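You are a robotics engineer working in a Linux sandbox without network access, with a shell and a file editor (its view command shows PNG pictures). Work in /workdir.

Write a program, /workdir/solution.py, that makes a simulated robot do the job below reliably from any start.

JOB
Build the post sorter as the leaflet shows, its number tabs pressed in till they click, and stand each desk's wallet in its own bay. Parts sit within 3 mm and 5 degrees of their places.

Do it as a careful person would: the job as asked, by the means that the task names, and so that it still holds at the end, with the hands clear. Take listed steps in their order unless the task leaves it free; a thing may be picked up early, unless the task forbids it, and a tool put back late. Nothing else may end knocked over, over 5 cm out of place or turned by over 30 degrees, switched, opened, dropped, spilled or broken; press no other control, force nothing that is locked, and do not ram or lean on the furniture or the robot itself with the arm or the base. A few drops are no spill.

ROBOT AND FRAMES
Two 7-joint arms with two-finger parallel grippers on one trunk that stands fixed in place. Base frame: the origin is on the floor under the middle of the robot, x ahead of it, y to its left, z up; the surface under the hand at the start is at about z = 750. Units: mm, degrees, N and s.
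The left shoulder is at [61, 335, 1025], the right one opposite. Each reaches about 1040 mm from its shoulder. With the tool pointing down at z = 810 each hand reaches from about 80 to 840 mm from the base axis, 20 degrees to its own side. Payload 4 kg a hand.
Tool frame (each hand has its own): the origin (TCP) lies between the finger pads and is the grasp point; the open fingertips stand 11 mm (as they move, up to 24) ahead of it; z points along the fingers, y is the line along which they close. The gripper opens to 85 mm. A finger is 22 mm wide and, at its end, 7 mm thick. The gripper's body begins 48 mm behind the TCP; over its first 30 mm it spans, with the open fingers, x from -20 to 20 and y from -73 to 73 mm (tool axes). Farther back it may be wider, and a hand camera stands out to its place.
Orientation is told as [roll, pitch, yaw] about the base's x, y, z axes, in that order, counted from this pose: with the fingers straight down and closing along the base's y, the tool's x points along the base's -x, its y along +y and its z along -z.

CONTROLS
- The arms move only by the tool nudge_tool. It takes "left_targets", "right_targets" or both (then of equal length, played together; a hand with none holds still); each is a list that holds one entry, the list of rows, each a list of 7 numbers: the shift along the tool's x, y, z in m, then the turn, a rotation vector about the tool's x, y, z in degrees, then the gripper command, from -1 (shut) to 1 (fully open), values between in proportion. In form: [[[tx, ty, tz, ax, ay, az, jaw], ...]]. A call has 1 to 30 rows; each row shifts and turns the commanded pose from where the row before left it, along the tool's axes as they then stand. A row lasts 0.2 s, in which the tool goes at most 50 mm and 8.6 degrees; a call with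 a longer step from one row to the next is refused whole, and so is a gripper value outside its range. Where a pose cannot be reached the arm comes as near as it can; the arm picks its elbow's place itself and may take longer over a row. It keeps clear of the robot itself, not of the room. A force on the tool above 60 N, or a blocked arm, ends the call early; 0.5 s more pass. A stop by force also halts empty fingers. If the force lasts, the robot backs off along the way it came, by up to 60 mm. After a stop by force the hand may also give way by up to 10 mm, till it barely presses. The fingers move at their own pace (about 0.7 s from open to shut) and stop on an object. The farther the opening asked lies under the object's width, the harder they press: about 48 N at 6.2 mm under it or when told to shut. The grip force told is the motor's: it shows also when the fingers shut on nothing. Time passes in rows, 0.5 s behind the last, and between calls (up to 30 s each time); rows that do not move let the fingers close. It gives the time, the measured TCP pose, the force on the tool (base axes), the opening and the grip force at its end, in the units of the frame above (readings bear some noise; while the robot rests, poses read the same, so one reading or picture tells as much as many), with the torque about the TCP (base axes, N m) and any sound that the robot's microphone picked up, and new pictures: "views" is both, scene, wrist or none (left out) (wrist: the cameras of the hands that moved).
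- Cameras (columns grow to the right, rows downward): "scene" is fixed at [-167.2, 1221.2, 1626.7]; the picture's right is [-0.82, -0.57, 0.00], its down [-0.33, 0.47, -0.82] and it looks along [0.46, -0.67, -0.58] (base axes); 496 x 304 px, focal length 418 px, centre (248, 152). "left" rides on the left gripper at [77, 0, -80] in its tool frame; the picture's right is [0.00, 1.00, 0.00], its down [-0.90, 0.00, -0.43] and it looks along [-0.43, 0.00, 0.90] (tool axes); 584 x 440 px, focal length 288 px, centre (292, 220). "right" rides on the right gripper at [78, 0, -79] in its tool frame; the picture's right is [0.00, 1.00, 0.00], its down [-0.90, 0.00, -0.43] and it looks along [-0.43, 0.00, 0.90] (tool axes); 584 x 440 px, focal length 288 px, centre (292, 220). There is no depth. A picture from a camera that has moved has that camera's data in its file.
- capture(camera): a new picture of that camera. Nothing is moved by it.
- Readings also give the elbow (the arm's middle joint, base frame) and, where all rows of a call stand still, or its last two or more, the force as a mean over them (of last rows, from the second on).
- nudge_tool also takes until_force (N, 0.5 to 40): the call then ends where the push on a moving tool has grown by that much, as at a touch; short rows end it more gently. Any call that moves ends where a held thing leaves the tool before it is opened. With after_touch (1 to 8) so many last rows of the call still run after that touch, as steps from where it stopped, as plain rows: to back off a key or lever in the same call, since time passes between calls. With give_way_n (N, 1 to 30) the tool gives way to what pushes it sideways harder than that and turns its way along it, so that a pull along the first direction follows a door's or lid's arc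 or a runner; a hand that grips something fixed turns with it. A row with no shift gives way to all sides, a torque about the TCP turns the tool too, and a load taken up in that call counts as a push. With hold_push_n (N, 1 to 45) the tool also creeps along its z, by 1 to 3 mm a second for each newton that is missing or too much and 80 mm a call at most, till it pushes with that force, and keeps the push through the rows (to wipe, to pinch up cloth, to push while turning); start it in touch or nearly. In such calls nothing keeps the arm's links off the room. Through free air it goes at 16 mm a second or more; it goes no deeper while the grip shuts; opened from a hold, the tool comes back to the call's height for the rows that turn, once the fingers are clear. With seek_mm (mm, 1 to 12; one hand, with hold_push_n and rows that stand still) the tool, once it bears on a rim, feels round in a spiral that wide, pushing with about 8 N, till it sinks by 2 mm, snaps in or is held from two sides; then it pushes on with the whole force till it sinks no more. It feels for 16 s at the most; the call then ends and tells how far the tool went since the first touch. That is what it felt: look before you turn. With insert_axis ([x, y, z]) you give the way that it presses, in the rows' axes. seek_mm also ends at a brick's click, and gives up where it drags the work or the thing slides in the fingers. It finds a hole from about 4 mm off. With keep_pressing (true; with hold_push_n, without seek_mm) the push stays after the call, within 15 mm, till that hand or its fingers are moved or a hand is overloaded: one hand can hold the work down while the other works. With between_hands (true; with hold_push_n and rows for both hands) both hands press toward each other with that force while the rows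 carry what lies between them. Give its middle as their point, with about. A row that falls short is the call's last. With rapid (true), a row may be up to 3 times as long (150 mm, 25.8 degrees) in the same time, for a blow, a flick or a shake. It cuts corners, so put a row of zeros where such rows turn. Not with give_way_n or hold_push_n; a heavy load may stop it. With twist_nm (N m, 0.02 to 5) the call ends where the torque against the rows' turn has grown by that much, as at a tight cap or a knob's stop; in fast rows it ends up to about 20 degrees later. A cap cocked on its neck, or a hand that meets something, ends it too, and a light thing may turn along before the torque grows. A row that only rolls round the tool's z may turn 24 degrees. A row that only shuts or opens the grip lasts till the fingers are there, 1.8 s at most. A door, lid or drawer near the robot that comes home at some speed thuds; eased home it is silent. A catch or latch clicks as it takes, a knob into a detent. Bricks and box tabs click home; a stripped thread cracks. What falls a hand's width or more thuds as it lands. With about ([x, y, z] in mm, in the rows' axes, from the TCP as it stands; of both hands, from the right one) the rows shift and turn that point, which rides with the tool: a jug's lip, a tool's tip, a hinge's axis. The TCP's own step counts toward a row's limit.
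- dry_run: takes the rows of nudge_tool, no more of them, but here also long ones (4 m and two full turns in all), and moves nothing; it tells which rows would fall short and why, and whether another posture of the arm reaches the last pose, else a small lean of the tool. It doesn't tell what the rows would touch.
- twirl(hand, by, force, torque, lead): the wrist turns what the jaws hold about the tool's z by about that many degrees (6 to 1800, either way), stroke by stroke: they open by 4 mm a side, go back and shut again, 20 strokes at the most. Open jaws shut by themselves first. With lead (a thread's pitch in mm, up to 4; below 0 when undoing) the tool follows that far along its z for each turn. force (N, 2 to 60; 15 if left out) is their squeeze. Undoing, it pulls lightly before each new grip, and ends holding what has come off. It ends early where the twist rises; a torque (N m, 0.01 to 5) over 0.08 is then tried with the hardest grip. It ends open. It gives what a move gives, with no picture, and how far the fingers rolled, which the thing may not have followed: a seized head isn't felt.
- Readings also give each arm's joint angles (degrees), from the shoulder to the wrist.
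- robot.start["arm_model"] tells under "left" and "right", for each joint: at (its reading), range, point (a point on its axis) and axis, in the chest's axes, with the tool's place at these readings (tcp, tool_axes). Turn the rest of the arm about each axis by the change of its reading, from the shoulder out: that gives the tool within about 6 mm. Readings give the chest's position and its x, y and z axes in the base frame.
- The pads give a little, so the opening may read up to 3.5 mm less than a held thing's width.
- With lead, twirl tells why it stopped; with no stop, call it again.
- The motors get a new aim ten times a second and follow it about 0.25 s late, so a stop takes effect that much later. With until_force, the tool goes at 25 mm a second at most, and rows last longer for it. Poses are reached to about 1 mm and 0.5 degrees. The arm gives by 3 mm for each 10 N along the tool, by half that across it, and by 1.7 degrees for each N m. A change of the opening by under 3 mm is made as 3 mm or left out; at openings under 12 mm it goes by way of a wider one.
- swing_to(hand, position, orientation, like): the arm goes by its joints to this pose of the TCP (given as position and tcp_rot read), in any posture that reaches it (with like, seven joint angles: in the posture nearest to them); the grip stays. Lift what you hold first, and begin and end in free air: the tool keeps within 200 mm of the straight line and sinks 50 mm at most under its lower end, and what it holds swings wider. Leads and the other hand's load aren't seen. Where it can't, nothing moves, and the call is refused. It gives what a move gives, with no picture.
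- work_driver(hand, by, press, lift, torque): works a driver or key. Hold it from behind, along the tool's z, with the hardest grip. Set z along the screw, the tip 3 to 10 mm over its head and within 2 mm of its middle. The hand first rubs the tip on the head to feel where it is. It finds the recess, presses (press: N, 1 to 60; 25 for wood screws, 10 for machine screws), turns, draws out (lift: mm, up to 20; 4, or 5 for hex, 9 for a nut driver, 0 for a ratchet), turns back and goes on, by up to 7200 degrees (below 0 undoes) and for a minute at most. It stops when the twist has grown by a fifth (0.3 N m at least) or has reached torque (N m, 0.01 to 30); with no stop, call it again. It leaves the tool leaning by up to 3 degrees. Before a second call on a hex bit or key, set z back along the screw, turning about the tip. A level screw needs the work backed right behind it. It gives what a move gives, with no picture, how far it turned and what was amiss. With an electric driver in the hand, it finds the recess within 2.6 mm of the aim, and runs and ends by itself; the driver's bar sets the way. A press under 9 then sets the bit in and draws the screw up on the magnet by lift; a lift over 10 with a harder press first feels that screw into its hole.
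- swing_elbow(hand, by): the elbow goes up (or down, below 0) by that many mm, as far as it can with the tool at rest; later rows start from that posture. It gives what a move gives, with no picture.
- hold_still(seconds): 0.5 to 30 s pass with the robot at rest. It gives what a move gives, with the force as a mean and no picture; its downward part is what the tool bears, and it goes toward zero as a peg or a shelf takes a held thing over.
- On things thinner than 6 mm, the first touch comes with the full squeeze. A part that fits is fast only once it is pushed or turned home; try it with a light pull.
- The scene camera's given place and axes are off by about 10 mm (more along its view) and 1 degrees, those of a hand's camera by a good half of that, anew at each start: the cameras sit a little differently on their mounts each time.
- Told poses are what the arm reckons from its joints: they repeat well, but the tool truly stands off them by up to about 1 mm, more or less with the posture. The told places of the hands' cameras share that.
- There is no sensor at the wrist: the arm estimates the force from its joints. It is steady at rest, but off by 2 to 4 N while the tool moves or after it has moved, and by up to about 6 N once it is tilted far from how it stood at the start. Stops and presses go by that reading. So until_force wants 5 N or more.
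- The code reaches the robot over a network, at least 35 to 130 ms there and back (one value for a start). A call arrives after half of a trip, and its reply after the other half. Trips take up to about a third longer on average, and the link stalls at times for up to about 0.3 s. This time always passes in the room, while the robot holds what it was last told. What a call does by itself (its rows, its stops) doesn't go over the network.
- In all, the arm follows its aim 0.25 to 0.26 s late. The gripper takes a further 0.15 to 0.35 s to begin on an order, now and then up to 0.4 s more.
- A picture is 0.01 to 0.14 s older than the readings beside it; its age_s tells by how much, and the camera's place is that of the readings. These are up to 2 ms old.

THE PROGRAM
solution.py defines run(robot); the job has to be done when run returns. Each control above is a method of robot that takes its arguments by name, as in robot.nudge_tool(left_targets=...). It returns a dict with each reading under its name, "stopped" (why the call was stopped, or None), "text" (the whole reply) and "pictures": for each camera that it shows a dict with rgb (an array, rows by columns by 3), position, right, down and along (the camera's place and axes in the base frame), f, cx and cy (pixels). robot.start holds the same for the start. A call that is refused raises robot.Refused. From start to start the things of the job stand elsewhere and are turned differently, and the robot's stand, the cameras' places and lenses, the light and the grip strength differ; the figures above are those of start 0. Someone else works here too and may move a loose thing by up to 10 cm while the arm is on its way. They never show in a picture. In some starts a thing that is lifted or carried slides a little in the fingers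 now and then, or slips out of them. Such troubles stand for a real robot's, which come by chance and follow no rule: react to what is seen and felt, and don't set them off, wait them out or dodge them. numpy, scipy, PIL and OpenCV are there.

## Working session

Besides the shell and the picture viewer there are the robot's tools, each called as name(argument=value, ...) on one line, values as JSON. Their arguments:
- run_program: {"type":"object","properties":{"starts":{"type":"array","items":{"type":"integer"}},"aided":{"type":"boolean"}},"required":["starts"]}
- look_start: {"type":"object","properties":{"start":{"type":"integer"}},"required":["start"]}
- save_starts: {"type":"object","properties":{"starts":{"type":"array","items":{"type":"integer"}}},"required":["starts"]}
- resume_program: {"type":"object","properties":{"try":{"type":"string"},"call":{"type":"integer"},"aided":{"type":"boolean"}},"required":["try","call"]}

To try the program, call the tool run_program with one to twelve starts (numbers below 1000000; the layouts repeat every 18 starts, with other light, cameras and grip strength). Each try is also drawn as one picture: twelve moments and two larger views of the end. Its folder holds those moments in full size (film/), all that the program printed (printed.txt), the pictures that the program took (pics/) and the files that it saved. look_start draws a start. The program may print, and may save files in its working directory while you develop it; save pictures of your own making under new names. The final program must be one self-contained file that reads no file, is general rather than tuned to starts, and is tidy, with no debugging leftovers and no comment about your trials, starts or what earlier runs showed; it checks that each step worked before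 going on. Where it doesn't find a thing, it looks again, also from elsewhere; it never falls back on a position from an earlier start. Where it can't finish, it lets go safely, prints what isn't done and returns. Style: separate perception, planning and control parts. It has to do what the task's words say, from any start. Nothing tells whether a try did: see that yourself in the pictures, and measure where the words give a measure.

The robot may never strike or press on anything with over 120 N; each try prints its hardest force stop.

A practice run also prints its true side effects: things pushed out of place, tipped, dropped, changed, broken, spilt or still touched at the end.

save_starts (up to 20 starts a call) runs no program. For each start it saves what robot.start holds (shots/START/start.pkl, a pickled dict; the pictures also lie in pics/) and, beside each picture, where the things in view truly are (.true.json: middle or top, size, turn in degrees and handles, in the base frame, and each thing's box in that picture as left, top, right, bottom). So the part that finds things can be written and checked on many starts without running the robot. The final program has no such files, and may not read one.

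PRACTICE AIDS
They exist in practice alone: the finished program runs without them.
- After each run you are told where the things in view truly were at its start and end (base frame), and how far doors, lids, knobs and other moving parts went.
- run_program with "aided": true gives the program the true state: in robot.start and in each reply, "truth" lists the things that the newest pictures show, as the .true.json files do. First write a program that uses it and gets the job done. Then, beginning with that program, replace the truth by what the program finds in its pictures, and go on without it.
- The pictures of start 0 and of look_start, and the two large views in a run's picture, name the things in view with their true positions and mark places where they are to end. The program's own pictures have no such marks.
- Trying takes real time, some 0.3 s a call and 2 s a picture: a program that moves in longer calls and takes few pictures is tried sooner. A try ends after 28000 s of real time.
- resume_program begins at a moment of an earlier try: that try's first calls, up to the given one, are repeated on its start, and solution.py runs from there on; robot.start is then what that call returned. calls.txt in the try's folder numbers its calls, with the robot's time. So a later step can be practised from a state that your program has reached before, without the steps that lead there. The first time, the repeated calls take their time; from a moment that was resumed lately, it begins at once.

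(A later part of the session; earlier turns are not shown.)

run_program(starts=[58,59,60,61,62,63,64,65,66,67,68,69])

```text
start 58: the program ran to its end; ended at 1152 s after 673 calls; force stops 0; side effects: none; picture: runs/029_start58/film.png
truly, at the start (base frame, mm): sorter base middle [629.0, 326.0, 766.0], turned 2.0 degrees; bay divider middle [602.0, 695.0, 809.0], turned -92.0 degrees; end wall middle [602.0, 662.0, 809.0], turned -92.0 degrees; bay divider middle [601.0, 629.0, 809.0], turned -92.0 degrees; bay divider middle [600.0, 596.0, 809.0], turned -92.0 degrees; end wall middle [599.0, 563.0, 809.0], turned -92.0 degrees; bay divider middle [598.0, 530.0, 809.0], turned -92.0 degrees; bay divider middle [597.0, 497.0, 809.0], turned -92.0 degrees; comb rail middle [406.0, 594.0, 763.0], turned -90.0 degrees; red post wallet middle [707.0, -43.0, 811.0], turned -92.0 degrees; orange post wallet middle [705.0, -119.0, 811.0], turned -92.0 degrees; yellow post wallet middle [712.0, 70.0, 811.0], turned -92.0 degrees; green post wallet middle [706.0, -81.0, 811.0], turned -92.0 degrees; blue post wallet middle [710.0, 32.0, 811.0], turned -92.0 degrees; purple post wallet middle [709.0, -6.0, 811.0], turned -92.0 degrees; red number tab middle [510.0, -101.0, 757.0], turned -166.0 degrees
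truly, at the end (base frame, mm): sorter base middle [629.0, 325.0, 766.0], turned 2.0 degrees; bay divider middle [545.0, 343.0, 811.0], turned 2.0 degrees; end wall middle [503.0, 341.0, 811.0], turned 2.0 degrees; bay divider middle [587.0, 345.0, 811.0], turned 2.0 degrees; bay divider middle [629.0, 346.0, 811.0], turned 2.0 degrees; end wall middle [755.0, 351.0, 811.0], turned 2.0 degrees; bay divider middle [671.0, 348.0, 811.0], turned 2.0 degrees; bay divider middle [713.0, 349.0, 811.0], turned 2.0 degrees; comb rail middle [626.0, 428.0, 862.0], turned -178.0 degrees; red post wallet middle [524.0, 327.0, 827.0], turned 2.0 degrees; orange post wallet middle [566.0, 330.0, 827.0], turned 2.0 degrees; yellow post wallet middle [610.0, 330.0, 827.0], turned -178.0 degrees; green post wallet middle [651.0, 332.0, 827.0], turned -178.0 degrees; blue post wallet middle [692.0, 334.0, 827.0], turned -178.0 degrees; purple post wallet middle [734.0, 335.0, 827.0], turned 2.0 degrees; red number tab middle [528.0, 214.0, 777.0], turned 2.0 degrees
orange tab: the fingers did not shut on the orange tab
The sorter is built and filled.
real 2194 calls 673 {'nudge_tool': 1774, 'swing_to': 49, 'capture': 69}

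start 59: the program ran to its end; ended at 1242 s after 759 calls; force stops 0; side effects: none; picture: runs/029_start59/film.png
truly, at the start (base frame, mm): sorter base middle [481.0, 229.0, 766.0], turned -95.0 degrees; bay divider middle [561.0, 635.0, 809.0], turned -84.0 degrees; end wall middle [564.0, 602.0, 809.0], turned -84.0 degrees; bay divider middle [568.0, 569.0, 809.0], turned -84.0 degrees; bay divider middle [571.0, 536.0, 809.0], turned -84.0 degrees; end wall middle [575.0, 503.0, 809.0], turned -84.0 degrees; bay divider middle [578.0, 470.0, 809.0], turned -84.0 degrees; bay divider middle [581.0, 438.0, 809.0], turned -84.0 degrees; comb rail middle [392.0, 570.0, 763.0], turned -82.0 degrees; red post wallet middle [565.0, -133.0, 811.0], turned -111.0 degrees; orange post wallet middle [538.0, -204.0, 811.0], turned -111.0 degrees; yellow post wallet middle [605.0, -26.0, 811.0], turned -111.0 degrees; green post wallet middle [551.0, -168.0, 811.0], turned -111.0 degrees; blue post wallet middle [592.0, -62.0, 811.0], turned -111.0 degrees; purple post wallet middle [578.0, -97.0, 811.0], turned -111.0 degrees; red number tab middle [274.0, -48.0, 757.0], turned -61.0 degrees
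truly, at the end (base frame, mm): sorter base middle [481.0, 229.0, 766.0], turned -95.0 degrees; bay divider middle [502.0, 227.0, 811.0], turned -95.0 degrees; end wall middle [512.0, 353.0, 811.0], turned -95.0 degrees; bay divider middle [505.0, 269.0, 811.0], turned -95.0 degrees; bay divider middle [509.0, 311.0, 811.0], turned -95.0 degrees; end wall middle [491.0, 101.0, 811.0], turned -95.0 degrees; bay divider middle [498.0, 185.0, 811.0], turned -95.0 degrees; bay divider middle [495.0, 143.0, 811.0], turned -95.0 degrees; comb rail middle [584.0, 220.0, 862.0], turned -95.0 degrees; red post wallet middle [495.0, 333.0, 827.0], turned -94.0 degrees; orange post wallet middle [493.0, 290.0, 827.0], turned -95.0 degrees; yellow post wallet middle [489.0, 249.0, 827.0], turned -95.0 degrees; green post wallet middle [486.0, 208.0, 827.0], turned -95.0 degrees; blue post wallet middle [485.0, 166.0, 827.0], turned -94.0 degrees; purple post wallet middle [479.0, 124.0, 827.0], turned -95.0 degrees; red number tab middle [382.0, 342.0, 777.0], turned -95.0 degrees
divider 2: the divider 2 slipped out of the fingers
blue wallet: the blue wallet slipped out of the fingers
blue wallet: the blue wallet is not where it was
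blue wallet: the blue wallet does not go in
purple wallet: the purple wallet is not where it was
blue wallet: the blue wallet is not seen in its place
The sorter is built and filled.
real 2330 calls 759 {'swing_to': 26, 'nudge_tool': 1933, 'capture': 86}

start 60: the program ran to its end; ended at 1348 s after 735 calls; force stops 0; side effects: none; picture: runs/029_start60/film.png
truly, at the start (base frame, mm): sorter base middle [457.0, 282.0, 766.0], turned -79.0 degrees; bay divider middle [462.0, 734.0, 809.0], turned -91.0 degrees; end wall middle [461.0, 701.0, 809.0], turned -91.0 degrees; bay divider middle [461.0, 668.0, 809.0], turned -91.0 degrees; bay divider middle [460.0, 635.0, 809.0], turned -91.0 degrees; end wall middle [459.0, 602.0, 809.0], turned -91.0 degrees; bay divider middle [458.0, 569.0, 809.0], turned -91.0 degrees; bay divider middle [457.0, 536.0, 809.0], turned -91.0 degrees; comb rail middle [283.0, 623.0, 763.0], turned -99.0 degrees; red post wallet middle [507.0, -29.0, 811.0], turned -88.0 degrees; orange post wallet middle [510.0, -105.0, 811.0], turned -88.0 degrees; yellow post wallet middle [502.0, 85.0, 811.0], turned -88.0 degrees; green post wallet middle [508.0, -67.0, 811.0], turned -88.0 degrees; blue post wallet middle [504.0, 47.0, 811.0], turned -88.0 degrees; purple post wallet middle [505.0, 9.0, 811.0], turned -88.0 degrees; red number tab middle [281.0, 145.0, 757.0], turned -132.0 degrees
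truly, at the end (base frame, mm): sorter base middle [457.0, 282.0, 766.0], turned -79.0 degrees; bay divider middle [461.0, 369.0, 811.0], turned -79.0 degrees; end wall middle [453.0, 410.0, 811.0], turned -79.0 degrees; bay divider middle [469.0, 328.0, 811.0], turned -79.0 degrees; bay divider middle [477.0, 286.0, 811.0], turned -79.0 degrees; end wall middle [502.0, 163.0, 811.0], turned -79.0 degrees; bay divider middle [485.0, 245.0, 811.0], turned -79.0 degrees; bay divider middle [493.0, 204.0, 811.0], turned -79.0 degrees; comb rail middle [558.0, 303.0, 862.0], turned -79.0 degrees; red post wallet middle [442.0, 386.0, 827.0], turned -79.0 degrees; orange post wallet middle [450.0, 345.0, 827.0], turned -79.0 degrees; yellow post wallet middle [458.0, 304.0, 827.0], turned -79.0 degrees; green post wallet middle [466.0, 263.0, 827.0], turned -79.0 degrees; blue post wallet middle [475.0, 222.0, 827.0], turned -79.0 degrees; purple post wallet middle [483.0, 181.0, 827.0], turned -79.0 degrees; red number tab middle [330.0, 364.0, 777.0], turned -79.0 degrees
blue tab: the blue tab cannot be stood up
purple tab: the purple tab is not where it was
The sorter is built and filled.
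real 2521 calls 735 {'nudge_tool': 2012, 'swing_to': 73, 'capture': 77}

start 61: the program ran to its end; ended at 1003 s after 587 calls; force stops 0; side effects: none; picture: runs/029_start61/film.png
truly, at the start (base frame, mm): sorter base middle [465.0, 349.0, 766.0], turned 9.0 degrees; bay divider middle [506.0, 755.0, 809.0], turned -68.0 degrees; end wall middle [518.0, 724.0, 809.0], turned -68.0 degrees; bay divider middle [530.0, 694.0, 809.0], turned -68.0 degrees; bay divider middle [543.0, 663.0, 809.0], turned -68.0 degrees; end wall middle [555.0, 632.0, 809.0], turned -68.0 degrees; bay divider middle [567.0, 602.0, 809.0], turned -68.0 degrees; bay divider middle [580.0, 571.0, 809.0], turned -68.0 degrees; comb rail middle [359.0, 660.0, 763.0], turned -94.0 degrees; red post wallet middle [675.0, 32.0, 811.0], turned -90.0 degrees; orange post wallet middle [675.0, -44.0, 811.0], turned -90.0 degrees; yellow post wallet middle [674.0, 146.0, 811.0], turned -90.0 degrees; green post wallet middle [675.0, -6.0, 811.0], turned -90.0 degrees; blue post wallet middle [674.0, 108.0, 811.0], turned -90.0 degrees; purple post wallet middle [674.0, 70.0, 811.0], turned -90.0 degrees; red number tab middle [404.0, -110.0, 757.0], turned -148.0 degrees
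truly, at the end (base frame, mm): sorter base middle [465.0, 349.0, 766.0], turned 9.0 degrees; bay divider middle [461.0, 370.0, 811.0], turned 9.0 degrees; end wall middle [586.0, 389.0, 811.0], turned 9.0 degrees; bay divider middle [503.0, 376.0, 811.0], turned 9.0 degrees; bay divider middle [420.0, 363.0, 811.0], turned 9.0 degrees; end wall middle [337.0, 350.0, 811.0], turned 9.0 degrees; bay divider middle [378.0, 357.0, 811.0], turned 9.0 degrees; bay divider middle [545.0, 383.0, 811.0], turned 9.0 degrees; comb rail middle [449.0, 452.0, 862.0], turned -171.0 degrees; red post wallet middle [360.0, 341.0, 827.0], turned -171.0 degrees; orange post wallet middle [402.0, 347.0, 827.0], turned 9.0 degrees; yellow post wallet middle [443.0, 353.0, 827.0], turned -171.0 degrees; green post wallet middle [485.0, 360.0, 827.0], turned 9.0 degrees; blue post wallet middle [525.0, 367.0, 827.0], turned -171.0 degrees; purple post wallet middle [566.0, 372.0, 827.0], turned -171.0 degrees; red number tab middle [377.0, 226.0, 777.0], turned -171.0 degrees
orange wallet: the orange wallet is not seen in its place
The sorter is built and filled.
real 1949 calls 587 {'nudge_tool': 1562, 'swing_to': 41, 'capture': 69}

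start 62: the program ran to its end; ended at 1033 s after 612 calls; force stops 0; side effects: none; picture: runs/029_start62/film.png
truly, at the start (base frame, mm): sorter base middle [471.0, 239.0, 766.0], turned -90.0 degrees; bay divider middle [517.0, 649.0, 809.0], turned -94.0 degrees; end wall middle [514.0, 616.0, 809.0], turned -94.0 degrees; bay divider middle [511.0, 583.0, 809.0], turned -94.0 degrees; bay divider middle [509.0, 550.0, 809.0], turned -94.0 degrees; end wall middle [506.0, 518.0, 809.0], turned -94.0 degrees; bay divider middle [504.0, 485.0, 809.0], turned -94.0 degrees; bay divider middle [501.0, 452.0, 809.0], turned -94.0 degrees; comb rail middle [350.0, 541.0, 763.0], turned -81.0 degrees; red post wallet middle [567.0, -84.0, 811.0], turned -76.0 degrees; orange post wallet middle [585.0, -158.0, 811.0], turned -76.0 degrees; yellow post wallet middle [539.0, 26.0, 811.0], turned -76.0 degrees; green post wallet middle [576.0, -121.0, 811.0], turned -76.0 degrees; blue post wallet middle [548.0, -11.0, 811.0], turned -76.0 degrees; purple post wallet middle [557.0, -48.0, 811.0], turned -76.0 degrees; red number tab middle [307.0, 154.0, 757.0], turned 161.0 degrees
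truly, at the end (base frame, mm): sorter base middle [471.0, 239.0, 766.0], turned -90.0 degrees; bay divider middle [491.0, 239.0, 811.0], turned -90.0 degrees; end wall middle [492.0, 365.0, 811.0], turned -90.0 degrees; bay divider middle [492.0, 323.0, 811.0], turned -90.0 degrees; bay divider middle [492.0, 281.0, 811.0], turned -90.0 degrees; end wall middle [490.0, 113.0, 811.0], turned -90.0 degrees; bay divider middle [491.0, 155.0, 811.0], turned -90.0 degrees; bay divider middle [491.0, 197.0, 811.0], turned -90.0 degrees; comb rail middle [573.0, 239.0, 862.0], turned -90.0 degrees; red post wallet middle [477.0, 344.0, 827.0], turned -91.0 degrees; orange post wallet middle [480.0, 301.0, 827.0], turned -90.0 degrees; yellow post wallet middle [478.0, 260.0, 827.0], turned -90.0 degrees; green post wallet middle [479.0, 217.0, 827.0], turned -90.0 degrees; blue post wallet middle [478.0, 176.0, 827.0], turned -91.0 degrees; purple post wallet middle [477.0, 133.0, 827.0], turned -90.0 degrees; red number tab middle [364.0, 345.0, 777.0], turned 90.0 degrees
The sorter is built and filled.
real 2019 calls 612 {'swing_to': 26, 'nudge_tool': 1629, 'capture': 69}

start 63: the program ran to its end; ended at 1388 s after 763 calls; force stops 0; side effects: none; picture: runs/029_start63/film.png
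truly, at the start (base frame, mm): sorter base middle [562.0, 339.0, 766.0], turned -171.0 degrees; bay divider middle [501.0, 740.0, 809.0], turned -62.0 degrees; end wall middle [516.0, 711.0, 809.0], turned -62.0 degrees; bay divider middle [532.0, 682.0, 809.0], turned -62.0 degrees; bay divider middle [547.0, 653.0, 809.0], turned -62.0 degrees; end wall middle [563.0, 624.0, 809.0], turned -62.0 degrees; bay divider middle [578.0, 594.0, 809.0], turned -62.0 degrees; bay divider middle [593.0, 565.0, 809.0], turned -62.0 degrees; comb rail middle [331.0, 618.0, 763.0], turned 105.0 degrees; red post wallet middle [642.0, 55.0, 811.0], turned -86.0 degrees; orange post wallet middle [647.0, -21.0, 811.0], turned -86.0 degrees; yellow post wallet middle [633.0, 169.0, 811.0], turned -86.0 degrees; green post wallet middle [644.0, 17.0, 811.0], turned -86.0 degrees; blue post wallet middle [636.0, 131.0, 811.0], turned -86.0 degrees; purple post wallet middle [639.0, 93.0, 811.0], turned -86.0 degrees; red number tab middle [718.0, -95.0, 757.0], turned 132.0 degrees
truly, at the end (base frame, mm): sorter base middle [562.0, 339.0, 766.0], turned -171.0 degrees; bay divider middle [648.0, 332.0, 811.0], turned -171.0 degrees; end wall middle [441.0, 299.0, 811.0], turned -171.0 degrees; bay divider middle [607.0, 326.0, 811.0], turned -171.0 degrees; bay divider middle [524.0, 312.0, 811.0], turned -171.0 degrees; bay divider middle [565.0, 319.0, 811.0], turned -171.0 degrees; bay divider middle [482.0, 305.0, 811.0], turned -171.0 degrees; comb rail middle [579.0, 238.0, 862.0], turned -171.0 degrees; red post wallet middle [666.0, 350.0, 827.0], turned -171.0 degrees; orange post wallet middle [626.0, 343.0, 827.0], turned -171.0 degrees; yellow post wallet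 middle [584.0, 336.0, 827.0], turned -171.0 degrees; green post wallet middle [543.0, 330.0, 827.0], turned -171.0 degrees; blue post wallet middle [502.0, 323.0, 827.0], turned -171.0 degrees; purple post wallet middle [460.0, 316.0, 827.0], turned -171.0 degrees; orange number tab middle [607.0, 456.0, 777.0], turned 9.0 degrees; yellow number tab middle [566.0, 449.0, 777.0], turned -171.0 degrees
red tab: there is no way to take the red tab
red tab: there is no way to take the red tab
red tab: there is no way to take the red tab
red tab: the red tab is not where it was
The sorter is built and filled.
real 2521 calls 763 {'nudge_tool': 2022, 'swing_to': 79, 'capture': 86}

start 64: the program ran to its end; ended at 1222 s after 680 calls; force stops 0; side effects: none; picture: runs/029_start64/film.png
truly, at the start (base frame, mm): sorter base middle [443.0, 341.0, 766.0], turned -81.0 degrees; bay divider middle [456.0, 750.0, 809.0], turned -75.0 degrees; end wall middle [465.0, 718.0, 809.0], turned -75.0 degrees; bay divider middle [473.0, 686.0, 809.0], turned -75.0 degrees; bay divider middle [482.0, 654.0, 809.0], turned -75.0 degrees; end wall middle [490.0, 622.0, 809.0], turned -75.0 degrees; bay divider middle [499.0, 590.0, 809.0], turned -75.0 degrees; bay divider middle [507.0, 558.0, 809.0], turned -75.0 degrees; comb rail middle [299.0, 628.0, 763.0], turned -98.0 degrees; red post wallet middle [583.0, 38.0, 811.0], turned -73.0 degrees; orange post wallet middle [605.0, -35.0, 811.0], turned -73.0 degrees; yellow post wallet middle [550.0, 147.0, 811.0], turned -73.0 degrees; green post wallet middle [594.0, 1.0, 811.0], turned -73.0 degrees; blue post wallet middle [561.0, 110.0, 811.0], turned -73.0 degrees; purple post wallet middle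 [572.0, 74.0, 811.0], turned -73.0 degrees; red number tab middle [604.0, -132.0, 757.0], turned 109.0 degrees
truly, at the end (base frame, mm): sorter base middle [443.0, 341.0, 766.0], turned -81.0 degrees; bay divider middle [451.0, 428.0, 811.0], turned -81.0 degrees; end wall middle [444.0, 469.0, 811.0], turned -81.0 degrees; bay divider middle [464.0, 345.0, 811.0], turned -81.0 degrees; end wall middle [483.0, 220.0, 811.0], turned -81.0 degrees; bay divider middle [470.0, 303.0, 811.0], turned -81.0 degrees; bay divider middle [476.0, 261.0, 811.0], turned -81.0 degrees; comb rail middle [546.0, 358.0, 862.0], turned -81.0 degrees; red post wallet middle [433.0, 445.0, 827.0], turned -81.0 degrees; orange post wallet middle [440.0, 404.0, 827.0], turned -81.0 degrees; yellow post wallet middle [445.0, 363.0, 827.0], turned -81.0 degrees; green post wallet middle [452.0, 322.0, 827.0], turned -81.0 degrees; blue post wallet middle [459.0, 280.0, 827.0], turned -81.0 degrees; purple post wallet middle [466.0, 239.0, 827.0], turned -81.0 degrees; red number tab middle [320.0, 429.0, 777.0], turned 99.0 degrees; orange number tab middle [327.0, 387.0, 777.0], turned -81.0 degrees
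red tab: the red tab is not where it was
The sorter is built and filled.
real 2230 calls 680 {'swing_to': 48, 'nudge_tool': 1790, 'capture': 85}

start 65: the program ran to its end; ended at 1271 s after 713 calls; force stops 0; side effects: none; picture: runs/029_start65/film.png
truly, at the start (base frame, mm): sorter base middle [442.0, 249.0, 766.0], turned -96.0 degrees; bay divider middle [511.0, 666.0, 809.0], turned -112.0 degrees; end wall middle [498.0, 636.0, 809.0], turned -112.0 degrees; bay divider middle [486.0, 605.0, 809.0], turned -112.0 degrees; bay divider middle [474.0, 574.0, 809.0], turned -112.0 degrees; end wall middle [461.0, 544.0, 809.0], turned -112.0 degrees; bay divider middle [449.0, 513.0, 809.0], turned -112.0 degrees; bay divider middle [437.0, 483.0, 809.0], turned -112.0 degrees; comb rail middle [247.0, 567.0, 763.0], turned 79.0 degrees; red post wallet middle [544.0, -86.0, 811.0], turned -66.0 degrees; orange post wallet middle [574.0, -155.0, 811.0], turned -66.0 degrees; yellow post wallet middle [497.0, 18.0, 811.0], turned -66.0 degrees; green post wallet middle [559.0, -121.0, 811.0], turned -66.0 degrees; blue post wallet middle [513.0, -16.0, 811.0], turned -66.0 degrees; purple post wallet middle [528.0, -51.0, 811.0], turned -66.0 degrees; red number tab middle [232.0, -70.0, 757.0], turned 38.0 degrees
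truly, at the end (base frame, mm): sorter base middle [442.0, 249.0, 766.0], turned -96.0 degrees; bay divider middle [471.0, 330.0, 811.0], turned -95.0 degrees; end wall middle [475.0, 372.0, 811.0], turned -96.0 degrees; bay divider middle [467.0, 288.0, 811.0], turned -95.0 degrees; bay divider middle [463.0, 246.0, 811.0], turned -95.0 degrees; end wall middle [451.0, 121.0, 811.0], turned -95.0 degrees; bay divider middle [455.0, 163.0, 811.0], turned -95.0 degrees; bay divider middle [459.0, 205.0, 811.0], turned -95.0 degrees; comb rail middle [545.0, 239.0, 862.0], turned 85.0 degrees; red post wallet middle [460.0, 352.0, 827.0], turned -95.0 degrees; orange post wallet middle [456.0, 311.0, 827.0], turned -96.0 degrees; yellow post wallet middle [453.0, 268.0, 827.0], turned -95.0 degrees; green post wallet middle [448.0, 227.0, 827.0], turned -96.0 degrees; blue post wallet middle [444.0, 185.0, 827.0], turned -95.0 degrees; purple post wallet middle [440.0, 144.0, 827.0], turned -95.0 degrees; red number tab middle [345.0, 363.0, 777.0], turned -96.0 degrees
yellow tab: the yellow tab slipped out of the fingers
yellow tab: the yellow tab slipped out of the fingers
yellow tab: the fingers did not shut on the yellow tab
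red wallet: the red wallet is not seen in its place
The sorter is built and filled.
real 2312 calls 713 {'nudge_tool': 1892, 'swing_to': 37, 'capture': 81}

start 66: the program ran to its end; ended at 1073 s after 626 calls; force stops 0; side effects: none; picture: runs/029_start66/film.png
truly, at the start (base frame, mm): sorter base middle [554.0, 271.0, 766.0], turned -94.0 degrees; bay divider middle [618.0, 707.0, 809.0], turned -109.0 degrees; end wall middle [608.0, 675.0, 809.0], turned -109.0 degrees; bay divider middle [597.0, 644.0, 809.0], turned -109.0 degrees; bay divider middle [587.0, 613.0, 809.0], turned -109.0 degrees; end wall middle [576.0, 582.0, 809.0], turned -109.0 degrees; bay divider middle [565.0, 550.0, 809.0], turned -109.0 degrees; bay divider middle [555.0, 519.0, 809.0], turned -109.0 degrees; comb rail middle [407.0, 487.0, 763.0], turned 86.0 degrees; red post wallet middle [598.0, -77.0, 811.0], turned -81.0 degrees; orange post wallet middle [609.0, -152.0, 811.0], turned -81.0 degrees; yellow post wallet middle [580.0, 36.0, 811.0], turned -81.0 degrees; green post wallet middle [603.0, -115.0, 811.0], turned -81.0 degrees; blue post wallet middle [586.0, -2.0, 811.0], turned -81.0 degrees; purple post wallet middle [592.0, -39.0, 811.0], turned -81.0 degrees; red number tab middle [311.0, -47.0, 757.0], turned 171.0 degrees
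truly, at the end (base frame, mm): sorter base middle [554.0, 271.0, 766.0], turned -94.0 degrees; bay divider middle [580.0, 354.0, 811.0], turned -94.0 degrees; end wall middle [583.0, 396.0, 811.0], turned -94.0 degrees; bay divider middle [577.0, 312.0, 811.0], turned -94.0 degrees; bay divider middle [575.0, 270.0, 811.0], turned -94.0 degrees; end wall middle [567.0, 144.0, 811.0], turned -94.0 degrees; bay divider middle [572.0, 228.0, 811.0], turned -94.0 degrees; bay divider middle [569.0, 186.0, 811.0], turned -94.0 degrees; comb rail middle [657.0, 265.0, 862.0], turned 86.0 degrees; red post wallet middle [568.0, 376.0, 827.0], turned -93.0 degrees; orange post wallet middle [565.0, 335.0, 827.0], turned -94.0 degrees; yellow post wallet middle [562.0, 293.0, 827.0], turned -94.0 degrees; green post wallet middle [560.0, 250.0, 827.0], turned -94.0 degrees; blue post wallet middle [557.0, 208.0, 827.0], turned -94.0 degrees; purple post wallet middle [555.0, 167.0, 827.0], turned -94.0 degrees; red number tab middle [453.0, 383.0, 777.0], turned 86.0 degrees
The sorter is built and filled.
real 2057 calls 626 {'swing_to': 51, 'nudge_tool': 1686, 'capture': 68}

start 67: the program ran to its end; ended at 1294 s after 695 calls; force stops 0; side effects: none; picture: runs/029_start67/film.png
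truly, at the start (base frame, mm): sorter base middle [460.0, 236.0, 766.0], turned -9.0 degrees; bay divider middle [599.0, 607.0, 809.0], turned -72.0 degrees; end wall middle [609.0, 576.0, 809.0], turned -72.0 degrees; bay divider middle [619.0, 544.0, 809.0], turned -72.0 degrees; bay divider middle [629.0, 513.0, 809.0], turned -72.0 degrees; end wall middle [639.0, 481.0, 809.0], turned -72.0 degrees; bay divider middle [650.0, 450.0, 809.0], turned -72.0 degrees; bay divider middle [660.0, 419.0, 809.0], turned -72.0 degrees; comb rail middle [440.0, 594.0, 763.0], turned 76.0 degrees; red post wallet middle [547.0, -134.0, 811.0], turned -98.0 degrees; orange post wallet middle [537.0, -209.0, 811.0], turned -98.0 degrees; yellow post wallet middle [562.0, -21.0, 811.0], turned -98.0 degrees; green post wallet middle [542.0, -171.0, 811.0], turned -98.0 degrees; blue post wallet middle [557.0, -58.0, 811.0], turned -98.0 degrees; purple post wallet middle [552.0, -96.0, 811.0], turned -98.0 degrees; red number tab middle [351.0, 75.0, 757.0], turned -92.0 degrees
truly, at the end (base frame, mm): sorter base middle [460.0, 236.0, 766.0], turned -9.0 degrees; bay divider middle [380.0, 269.0, 811.0], turned -9.0 degrees; end wall middle [587.0, 237.0, 811.0], turned -9.0 degrees; bay divider middle [463.0, 256.0, 811.0], turned -9.0 degrees; bay divider middle [421.0, 263.0, 811.0], turned -9.0 degrees; end wall middle [338.0, 276.0, 811.0], turned -9.0 degrees; bay divider middle [505.0, 250.0, 811.0], turned -9.0 degrees; bay divider middle [546.0, 244.0, 811.0], turned -9.0 degrees; comb rail middle [475.0, 338.0, 862.0], turned -9.0 degrees; red post wallet middle [355.0, 257.0, 827.0], turned -9.0 degrees; orange post wallet middle [397.0, 252.0, 827.0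], turned -9.0 degrees; yellow post wallet middle [439.0, 245.0, 827.0], turned -9.0 degrees; green post wallet middle [480.0, 238.0, 827.0], turned -9.0 degrees; blue post wallet middle [522.0, 232.0, 827.0], turned -9.0 degrees; purple post wallet middle [563.0, 226.0, 827.0], turned -9.0 degrees; red number tab middle [339.0, 146.0, 777.0], turned 171.0 degrees
green tab: the fingers did not shut on the green tab
The sorter is built and filled.
real 2427 calls 695 {'swing_to': 64, 'nudge_tool': 1971, 'capture': 85}

start 68: the program ran to its end; ended at 1363 s after 737 calls; force stops 0; side effects: none; picture: runs/029_start68/film.png
truly, at the start (base frame, mm): sorter base middle [596.0, 281.0, 766.0], turned 79.0 degrees; bay divider middle [656.0, 673.0, 809.0], turned -97.0 degrees; end wall middle [652.0, 640.0, 809.0], turned -97.0 degrees; bay divider middle [648.0, 608.0, 809.0], turned -97.0 degrees; bay divider middle [644.0, 575.0, 809.0], turned -97.0 degrees; end wall middle [639.0, 542.0, 809.0], turned -97.0 degrees; bay divider middle [635.0, 510.0, 809.0], turned -97.0 degrees; bay divider middle [631.0, 477.0, 809.0], turned -97.0 degrees; comb rail middle [442.0, 637.0, 763.0], turned 92.0 degrees; red post wallet middle [595.0, -36.0, 811.0], turned -88.0 degrees; orange post wallet middle [597.0, -112.0, 811.0], turned -88.0 degrees; yellow post wallet middle [592.0, 77.0, 811.0], turned -88.0 degrees; green post wallet middle [596.0, -74.0, 811.0], turned -88.0 degrees; blue post wallet middle [593.0, 40.0, 811.0], turned -88.0 degrees; purple post wallet middle [594.0, 2.0, 811.0], turned -88.0 degrees; red number tab middle [343.0, 47.0, 757.0], turned 122.0 degrees
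truly, at the end (base frame, mm): sorter base middle [596.0, 281.0, 766.0], turned 79.0 degrees; bay divider middle [559.0, 202.0, 811.0], turned 78.0 degrees; end wall middle [551.0, 161.0, 811.0], turned 78.0 degrees; bay divider middle [576.0, 285.0, 811.0], turned 79.0 degrees; end wall middle [601.0, 408.0, 811.0], turned 78.0 degrees; bay divider middle [584.0, 326.0, 811.0], turned 79.0 degrees; bay divider middle [593.0, 367.0, 811.0], turned 79.0 degrees; comb rail middle [495.0, 301.0, 862.0], turned 79.0 degrees; red post wallet middle [570.0, 179.0, 827.0], turned -101.0 degrees; orange post wallet middle [577.0, 220.0, 827.0], turned -102.0 degrees; yellow post wallet middle [586.0, 261.0, 827.0], turned -102.0 degrees; green post wallet middle [593.0, 303.0, 827.0], turned -102.0 degrees; blue post wallet middle [604.0, 342.0, 827.0], turned -102.0 degrees; purple post wallet middle [610.0, 383.0, 827.0], turned -101.0 degrees; red number tab middle [681.0, 156.0, 777.0], turned 79.0 degrees; orange number tab middle [689.0, 197.0, 777.0], turned 79.0 degrees
yellow tab: the yellow tab does not go in
The sorter is built and filled.
real 2611 calls 737 {'nudge_tool': 2217, 'swing_to': 53, 'capture': 75}

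start 69: the program ran to its end; ended at 1263 s after 710 calls; force stops 0; side effects: none; picture: runs/029_start69/film.png
truly, at the start (base frame, mm): sorter base middle [472.0, 252.0, 766.0], turned -95.0 degrees; bay divider middle [550.0, 666.0, 809.0], turned -117.0 degrees; end wall middle [535.0, 637.0, 809.0], turned -117.0 degrees; bay divider middle [520.0, 608.0, 809.0], turned -117.0 degrees; bay divider middle [504.0, 578.0, 809.0], turned -117.0 degrees; end wall middle [489.0, 549.0, 809.0], turned -117.0 degrees; bay divider middle [474.0, 520.0, 809.0], turned -117.0 degrees; bay divider middle [459.0, 490.0, 809.0], turned -117.0 degrees; comb rail middle [300.0, 689.0, 763.0], turned 104.0 degrees; red post wallet middle [540.0, -74.0, 811.0], turned -83.0 degrees; orange post wallet middle [549.0, -149.0, 811.0], turned -83.0 degrees; yellow post wallet middle [527.0, 39.0, 811.0], turned -83.0 degrees; green post wallet middle [544.0, -112.0, 811.0], turned -83.0 degrees; blue post wallet middle [531.0, 2.0, 811.0], turned -83.0 degrees; purple post wallet middle [535.0, -36.0, 811.0], turned -83.0 degrees; red number tab middle [325.0, -224.0, 757.0], turned 26.0 degrees
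truly, at the end (base frame, mm): sorter base middle [473.0, 252.0, 766.0], turned -95.0 degrees; bay divider middle [500.0, 335.0, 811.0], turned -95.0 degrees; end wall middle [504.0, 376.0, 811.0], turned -94.0 degrees; bay divider middle [497.0, 293.0, 811.0], turned -95.0 degrees; bay divider middle [493.0, 251.0, 811.0], turned -95.0 degrees; end wall middle [483.0, 125.0, 811.0], turned -95.0 degrees; bay divider middle [490.0, 209.0, 811.0], turned -95.0 degrees; bay divider middle [487.0, 167.0, 811.0], turned -95.0 degrees; comb rail middle [576.0, 244.0, 862.0], turned 85.0 degrees; red post wallet middle [487.0, 356.0, 827.0], turned -94.0 degrees; orange post wallet middle [484.0, 315.0, 827.0], turned -95.0 degrees; yellow post wallet middle [482.0, 273.0, 827.0], turned -95.0 degrees; green post wallet middle [480.0, 231.0, 827.0], turned -94.0 degrees; blue post wallet middle [475.0, 189.0, 827.0], turned -95.0 degrees; purple post wallet middle [472.0, 147.0, 827.0], turned -95.0 degrees; red number tab middle [373.0, 366.0, 777.0], turned 85.0 degrees
left end wall: the left end wall slipped out of the fingers
red tab: the red tab is not where it was
The sorter is built and filled.
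real 2283 calls 710 {'swing_to': 43, 'nudge_tool': 1873, 'capture': 81}
```

```bash
cd /workdir; cp -r src src_029; for s in $(seq 58 69); do echo -n "$s snaps $(grep -c 'heard.*snap' runs/029_start$s/trace.txt) other: "; grep heard runs/029_start$s/trace.txt | grep -v snap | tr '\n' ';'; echo; done; ls runs/029_start59 runs/029_start59/film | head -50; cat dev/tile.py | head -30
```

```text
58 snaps 6 other: 
59 snaps 6 other: 
60 snaps 6 other: 
61 snaps 6 other: 
62 snaps 6 other: 
63 snaps 6 other: 
64 snaps 6 other: 
65 snaps 6 other: 
66 snaps 6 other: 
67 snaps 6 other: 
68 snaps 6 other: 
69 snaps 6 other: 
runs/029_start59:
aims.pkl
calls.txt
ck_s0.pkl
ck_s1.pkl
ck_s2.pkl
ck_s3.pkl
ck_s4.pkl
ck_s5.pkl
ck_s6.pkl
ck_survey.pkl
film
film.png
log.pkl
log1.pkl
pics
printed.txt
solution.py
trace.txt

runs/029_start59/film:
00_0s.png
01_43s.png
02_94s.png
03_159s.png
04_223s.png
05_309s.png
06_385s.png
07_534s.png
08_749s.png
09_979s.png
10_1090s.png
11_1242s.png
#!/usr/bin/env python3
# tile.py out cols scale rot files...
import sys,numpy as np,cv2,os
out,cols,sc,rot=sys.argv[1],int(sys.argv[2]),float(sys.argv[3]),int(sys.argv[4])
ims=[]
for f in sys.argv[5:]:
    crop=None
    if ':' in f: f,c=f.split(':'); crop=list(map(int,c.split(',')))
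    im=cv2.imread(f)
    if crop: im=im[crop[1]:crop[3],crop[0]:crop[2]]
    if rot: im=im[::-1,::-1]
    im=cv2.resize(im,None,fx=sc,fy=sc,interpolation=cv2.INTER_CUBIC if sc>=1 else cv2.INTER_AREA)
    cv2.putText(im,os.path.basename(f)[:-4],(4,14),0,0.45,(0,255,255),1)
    ims.append(im)
H=max(i.shape[0] for i in ims);W=max(i.shape[1] for i in ims)
ims=[np.pad(i,((0,H-i.shape[0]),(0,W-i.shape[1]),(0,0))) for i in ims]
while len(ims)%cols: ims.append(np.zeros_like(ims[0]))
cv2.imwrite(out,np.vstack([np.hstack(ims[r:r+cols]) for r in range(0,len(ims),cols)]))
```

View /workdir/runs/029_start59/film.png

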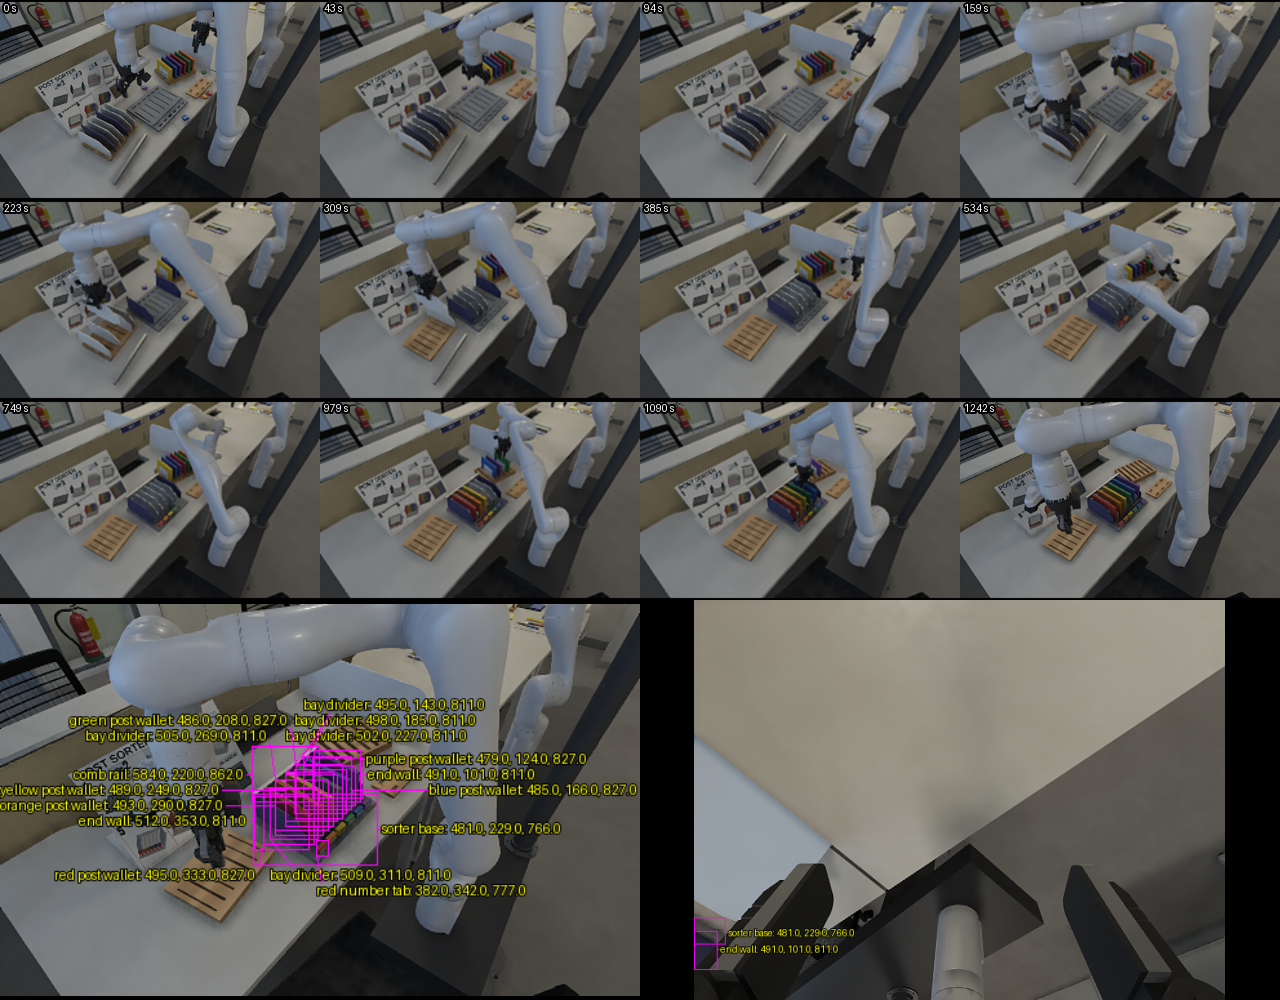

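```bash
cd /workdir && grep -n "grasp blue wallet" runs/029_start59/trace.txt | head -1; awk '/grasp blue wallet/{f=1} f' runs/029_start59/trace.txt | cut -c1-170 | head -90
```

```text
171:  606 grasp blue wallet left tilt 0 w 13.6/14.0 cost 4 off [-0.1, 0.0, -0.6, 0.0, -0.1, -0.0] t=1007
  606 grasp blue wallet left tilt 0 w 13.6/14.0 cost 4 off [-0.1, 0.0, -0.6, 0.0, -0.1, -0.0] t=1007
blue wallet: the blue wallet slipped out of the fingers
  610 refind rack of wallets [0.1, -0.3, 0.0, 0.0, 0.0, -0.0]
  614 confirm blue wallet False [0.0, 0.0, 0.0, 0.0, 0.0, 0.0] sup 0.35
blue wallet: the blue wallet is not where it was
  617 refind rack of wallets [-0.1, 0.2, 0.0, 0.0, 0.0, 0.0]
  620 confirm blue wallet False [0.0, 0.0, 0.0, 0.0, 0.0, 0.0] sup 0.37
  622 grasp blue wallet left tilt 0 w 13.6/14.0 cost 4 off [-0.6, 0.0, -0.3, 0.0, -0.1, 0.0] t=1028
  627 confirm_sorter True [-0.0, 0.1, 0.0, 0.0, 0.0, 0.0]
  630 lower above -4.9 err [-0.4, -1.5, -4.9, -0.1, 0.0, -0.2] F [1.4, -0.7, 3.2] 
  633 confirm_sorter True [-0.0, 0.0, 0.0, 0.0, 0.0, -0.0]
  635 lower above -6.2 err [0.1, -0.5, -6.2, -0.2, 0.0, -0.2] F [-0.9, 0.2, -0.7] 
  638 confirm_sorter True [-0.2, -0.1, 0.0, 0.0, 0.0, -0.0]
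  641 lower above -5.7 err [0.1, -0.4, -5.7, 0.2, -0.0, -0.1] F [0.2, -0.3, 1.0] 
  644 confirm_sorter True [0.0, -0.0, 0.0, 0.0, 0.0, -0.0]
  646 lower above -7.1 err [0.2, 0.1, -7.1, 0.1, -0.1, -0.1] F [1.3, -0.4, -1.6] 
  649 confirm_sorter True [0.2, -0.0, 0.0, 0.0, 0.0, -0.0]
  652 lower above -6.1 err [0.1, -0.2, -6.1, 0.4, -0.1, -0.0] F [0.8, 0.0, 3.8] 
  655 confirm_sorter True [-0.2, 0.2, 0.0, 0.0, 0.0, 0.0]
  657 lower above -5.8 err [-0.2, -0.6, -5.8, -0.0, -0.1, -0.1] F [-1.1, -0.7, -1.1] 
  660 confirm_sorter True [-0.1, -0.1, 0.0, 0.0, 0.0, -0.0]
  663 lower above -5.9 err [-0.0, -0.2, -5.9, 0.2, -0.0, -0.1] F [-0.3, -0.4, 0.4] 
  666 confirm_sorter True [0.2, 0.0, 0.0, 0.0, 0.0, 0.0]
  668 lower above -6.8 err [-0.0, -0.6, -6.8, 0.1, -0.1, -0.1] F [-1.7, 0.8, 0.0] 
  671 confirm_sorter True [-0.1, -0.1, 0.0, 0.0, 0.0, -0.0]
  674 lower above -5.4 err [0.0, 0.5, -5.4, 0.1, -0.1, -0.1] F [-1.0, -0.2, -1.3] 
  677 confirm_sorter True [-0.1, 0.1, 0.0, 0.0, 0.0, 0.0]
  679 lower above -6.2 err [-0.0, -0.2, -6.2, 0.1, -0.1, -0.1] F [-1.0, -1.2, -0.5] 
  682 confirm_sorter True [0.2, 0.2, 0.0, 0.0, 0.0, -0.0]
  685 lower above -6.0 err [0.3, 0.2, -6.0, 0.2, -0.0, -0.0] F [0.7, 1.0, 1.0] 
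  688 confirm_sorter True [-0.1, -0.3, 0.0, 0.0, 0.0, 0.0]
  690 lower above -6.4 err [0.3, 0.2, -6.4, -0.0, -0.1, -0.0] F [0.2, -0.2, -0.9] 
blue wallet: the blue wallet does not go in
  694 lower above -14.0 err [0.0, -1.9, -14.0, -0.7, -0.0, 0.3] F [1.4, -0.3, -1.0] 
  700 confirm purple wallet False [0.0, 0.0, 0.0, 0.0, 0.0, 0.0] sup 0.38
purple wallet: the purple wallet is not where it was
  703 refind rack of wallets [-0.0, 3.3, 0.0, 0.0, 0.0, 0.7]
  706 confirm purple wallet True [0.1, -0.9, 0.0, 0.0, 0.0, -0.0] sup 0.84
  708 grasp purple wallet left tilt 0 w 13.1/14.0 cost 4 off [0.4, 0.0, -0.3, 0.0, -0.1, -0.0] t=1155
  713 confirm_sorter True [-0.2, 0.1, 0.0, 0.0, 0.0, -0.1]
  714 lower above 0.6 err [-0.0, -0.5, 0.6, -0.0, -0.0, 0.0] F [-1.8, -0.8, 1.5] 
  718 confirm_sorter True [0.2, -0.1, 0.0, 0.0, 0.0, 0.1]
  718 confirm purple wallet True [-0.5, 0.6, 0.0, 0.0, 0.0, -0.1] sup 0.96
  721 refind rack of wallets [0.2, -0.1, 0.0, 0.0, 0.0, 0.0]
  724 confirm blue wallet True [-0.3, -0.5, 0.0, 0.0, 0.0, -0.5] sup 0.77
  726 grasp blue wallet left tilt 0 w 13.6/14.0 cost 4 off [-0.2, -0.0, -0.3, -0.0, -0.1, -0.0] t=1183
  731 confirm_sorter True [0.1, -0.1, 0.0, 0.0, 0.0, 0.0]
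  733 lower above 6.0 err [0.2, -0.8, 6.0, -0.1, -0.1, -0.1] F [-1.2, 0.0, 0.5] 
  737 confirm_sorter True [0.0, 0.3, 0.0, 0.0, 0.0, 0.0]
  737 confirm blue wallet True [0.3, -1.9, 5.7, -4.3, 0.0, -0.2] sup 0.98
blue wallet: the blue wallet is not seen in its place
  740 refind base [-0.1, -0.3, 0.0, 0.0, 0.0, -0.1]
  742 confirm_sorter True [0.0, 0.1, 0.0, 0.0, 0.0, 0.0]
  742 confirm blue wallet True [0.5, -1.9, 5.7, -4.3, 0.0, -0.2] sup 0.88
  745 confirm blue wallet True [-0.5, -12.1, -0.9, 8.6, -0.0, -0.0] sup 0.88
  748 grasp blue wallet left tilt 4 w 13.6/14.0 cost 4 off [0.4, 0.0, -0.1, 0.0, 0.0, 0.0] t=1218
  751 confirm_sorter True [-0.1, 0.5, 0.0, 0.0, 0.0, 0.1]
  753 lower above 4.3 err [-0.0, -0.8, 4.2, -0.1, 0.2, 0.3] F [-2.3, 1.2, -1.3] 
  757 confirm_sorter True [-0.0, -0.2, 0.0, 0.0, 0.0, -0.1]
  757 confirm blue wallet True [-0.3, -1.1, 0.0, 0.0, 0.0, 0.4] sup 0.87
== checkpoint s4 call 756 t=1231.1
== checkpoint s5 call 756 t=1231.1
== checkpoint s6 call 756 t=1231.1
  759 swing left [1.5, -0.2, 2.3, 0.2, -0.7, -0.1, 0.9]
The sorter is built and filled.
```

```bash
cd /workdir && cat dev/r.py | head -40; python3 dev/r.py 029_start59 2 1 "blue wallet" 610 614 617 627 2>&1 | tail -3
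```

```text
from t import *
import os
def rundir(tag): return sorted(glob.glob(f'/workdir/runs/{tag}*'))[-1]
def runlog(tag):
    d=rundir(tag); LOG,CALLS=pickle.load(open(d+'/log.pkl','rb')); [LOG.extend(pickle.load(open(f,'rb'))) for f in sorted(glob.glob(d+'/log?.pkl'))]; return d,LOG,CALLS
def view_of(d,e,off=0):
    if 'pic' in e: pic={**e['pic'],'rgb':cv2.imdecode(e['pic']['rgb'],1)}
    else:
        f=sorted(glob.glob(d+'/pics/*left.png'))[1:][[x['n'] for x in runlog(os.path.basename(d))[1]].index(e['n'])]
        pic=json.load(open(f[:-3]+'json')); pic['rgb']=cv2.imread(f)[...,::-1]
    v=View(pic,e['tool'],e['width'],e['mount'],e.get('grey')); v.raw=pic['rgb']; v.things={k:(getattr(sol,s) if s else None,p) for k,(p,s) in e['things'].items()}; v.n=e['n']; v.load=e['load']
    return v
def views(tag):
    d,LOG,_=runlog(tag); return {e['n']:view_of(d,e) for e in LOG}
def overlay(v,names=None,sc=2,crop=None):
    items=[(s,p) for k,(s,p) in v.things.items() if s is not None and len(s.points) and (names is None or any(n in k for n in names))]
    im=None; raw=v.raw
    im=cv2.resize(v.raw,None,fx=sc,fy=sc,interpolation=cv2.INTER_CUBIC)[...,::-1].copy()
    allb=[b.grown(-.3) for k,(s,p) in v.things.items() if s is not None for b in moved(s.boxes,p)]
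    for shape,pose in items:
        P=apply(pose,shape.points); seen=v.shows(P,allb)
        for u in v.project(P[seen]): cv2.circle(im,tuple((((u+.5)*sc-.5)*16).astype(int)),10,(255,0,255),-1,cv2.LINE_AA,4)
    for k,(s,p) in v.things.items():
        if 'tab' in k and (names is None or any(n in k for n in names)):
            for b in moved(s.boxes,p):
                h=cv2.convexHull((((v.project(apply(b.pose,b.half*CORNERS))+.5)*sc-.5)*16).astype(np.int32)); cv2.polylines(im,[h],True,(255,255,0),1,cv2.LINE_AA,4)
    if crop: im=im[int(crop[1]*sc):int(crop[3]*sc),int(crop[0]*sc):int(crop[2]*sc)]
    cv2.putText(im,str(v.n),(4,18),0,.6,(0,255,0),2)
    return im
if __name__=='__main__':
    tag,cols,sc,names=sys.argv[1],int(sys.argv[2]),float(sys.argv[3]),sys.argv[4]
    d,LOG,_=runlog(tag); L={e['n']:e for e in LOG}; ims=[]
    for a in sys.argv[5:]:
        n,*c=a.split(':'); ims.append(overlay(view_of(d,L[int(n)]),None if names=='*' else names.split(','),sc,tuple(map(int,c[0].split(','))) if c else None))
    show(ims,cols)
```

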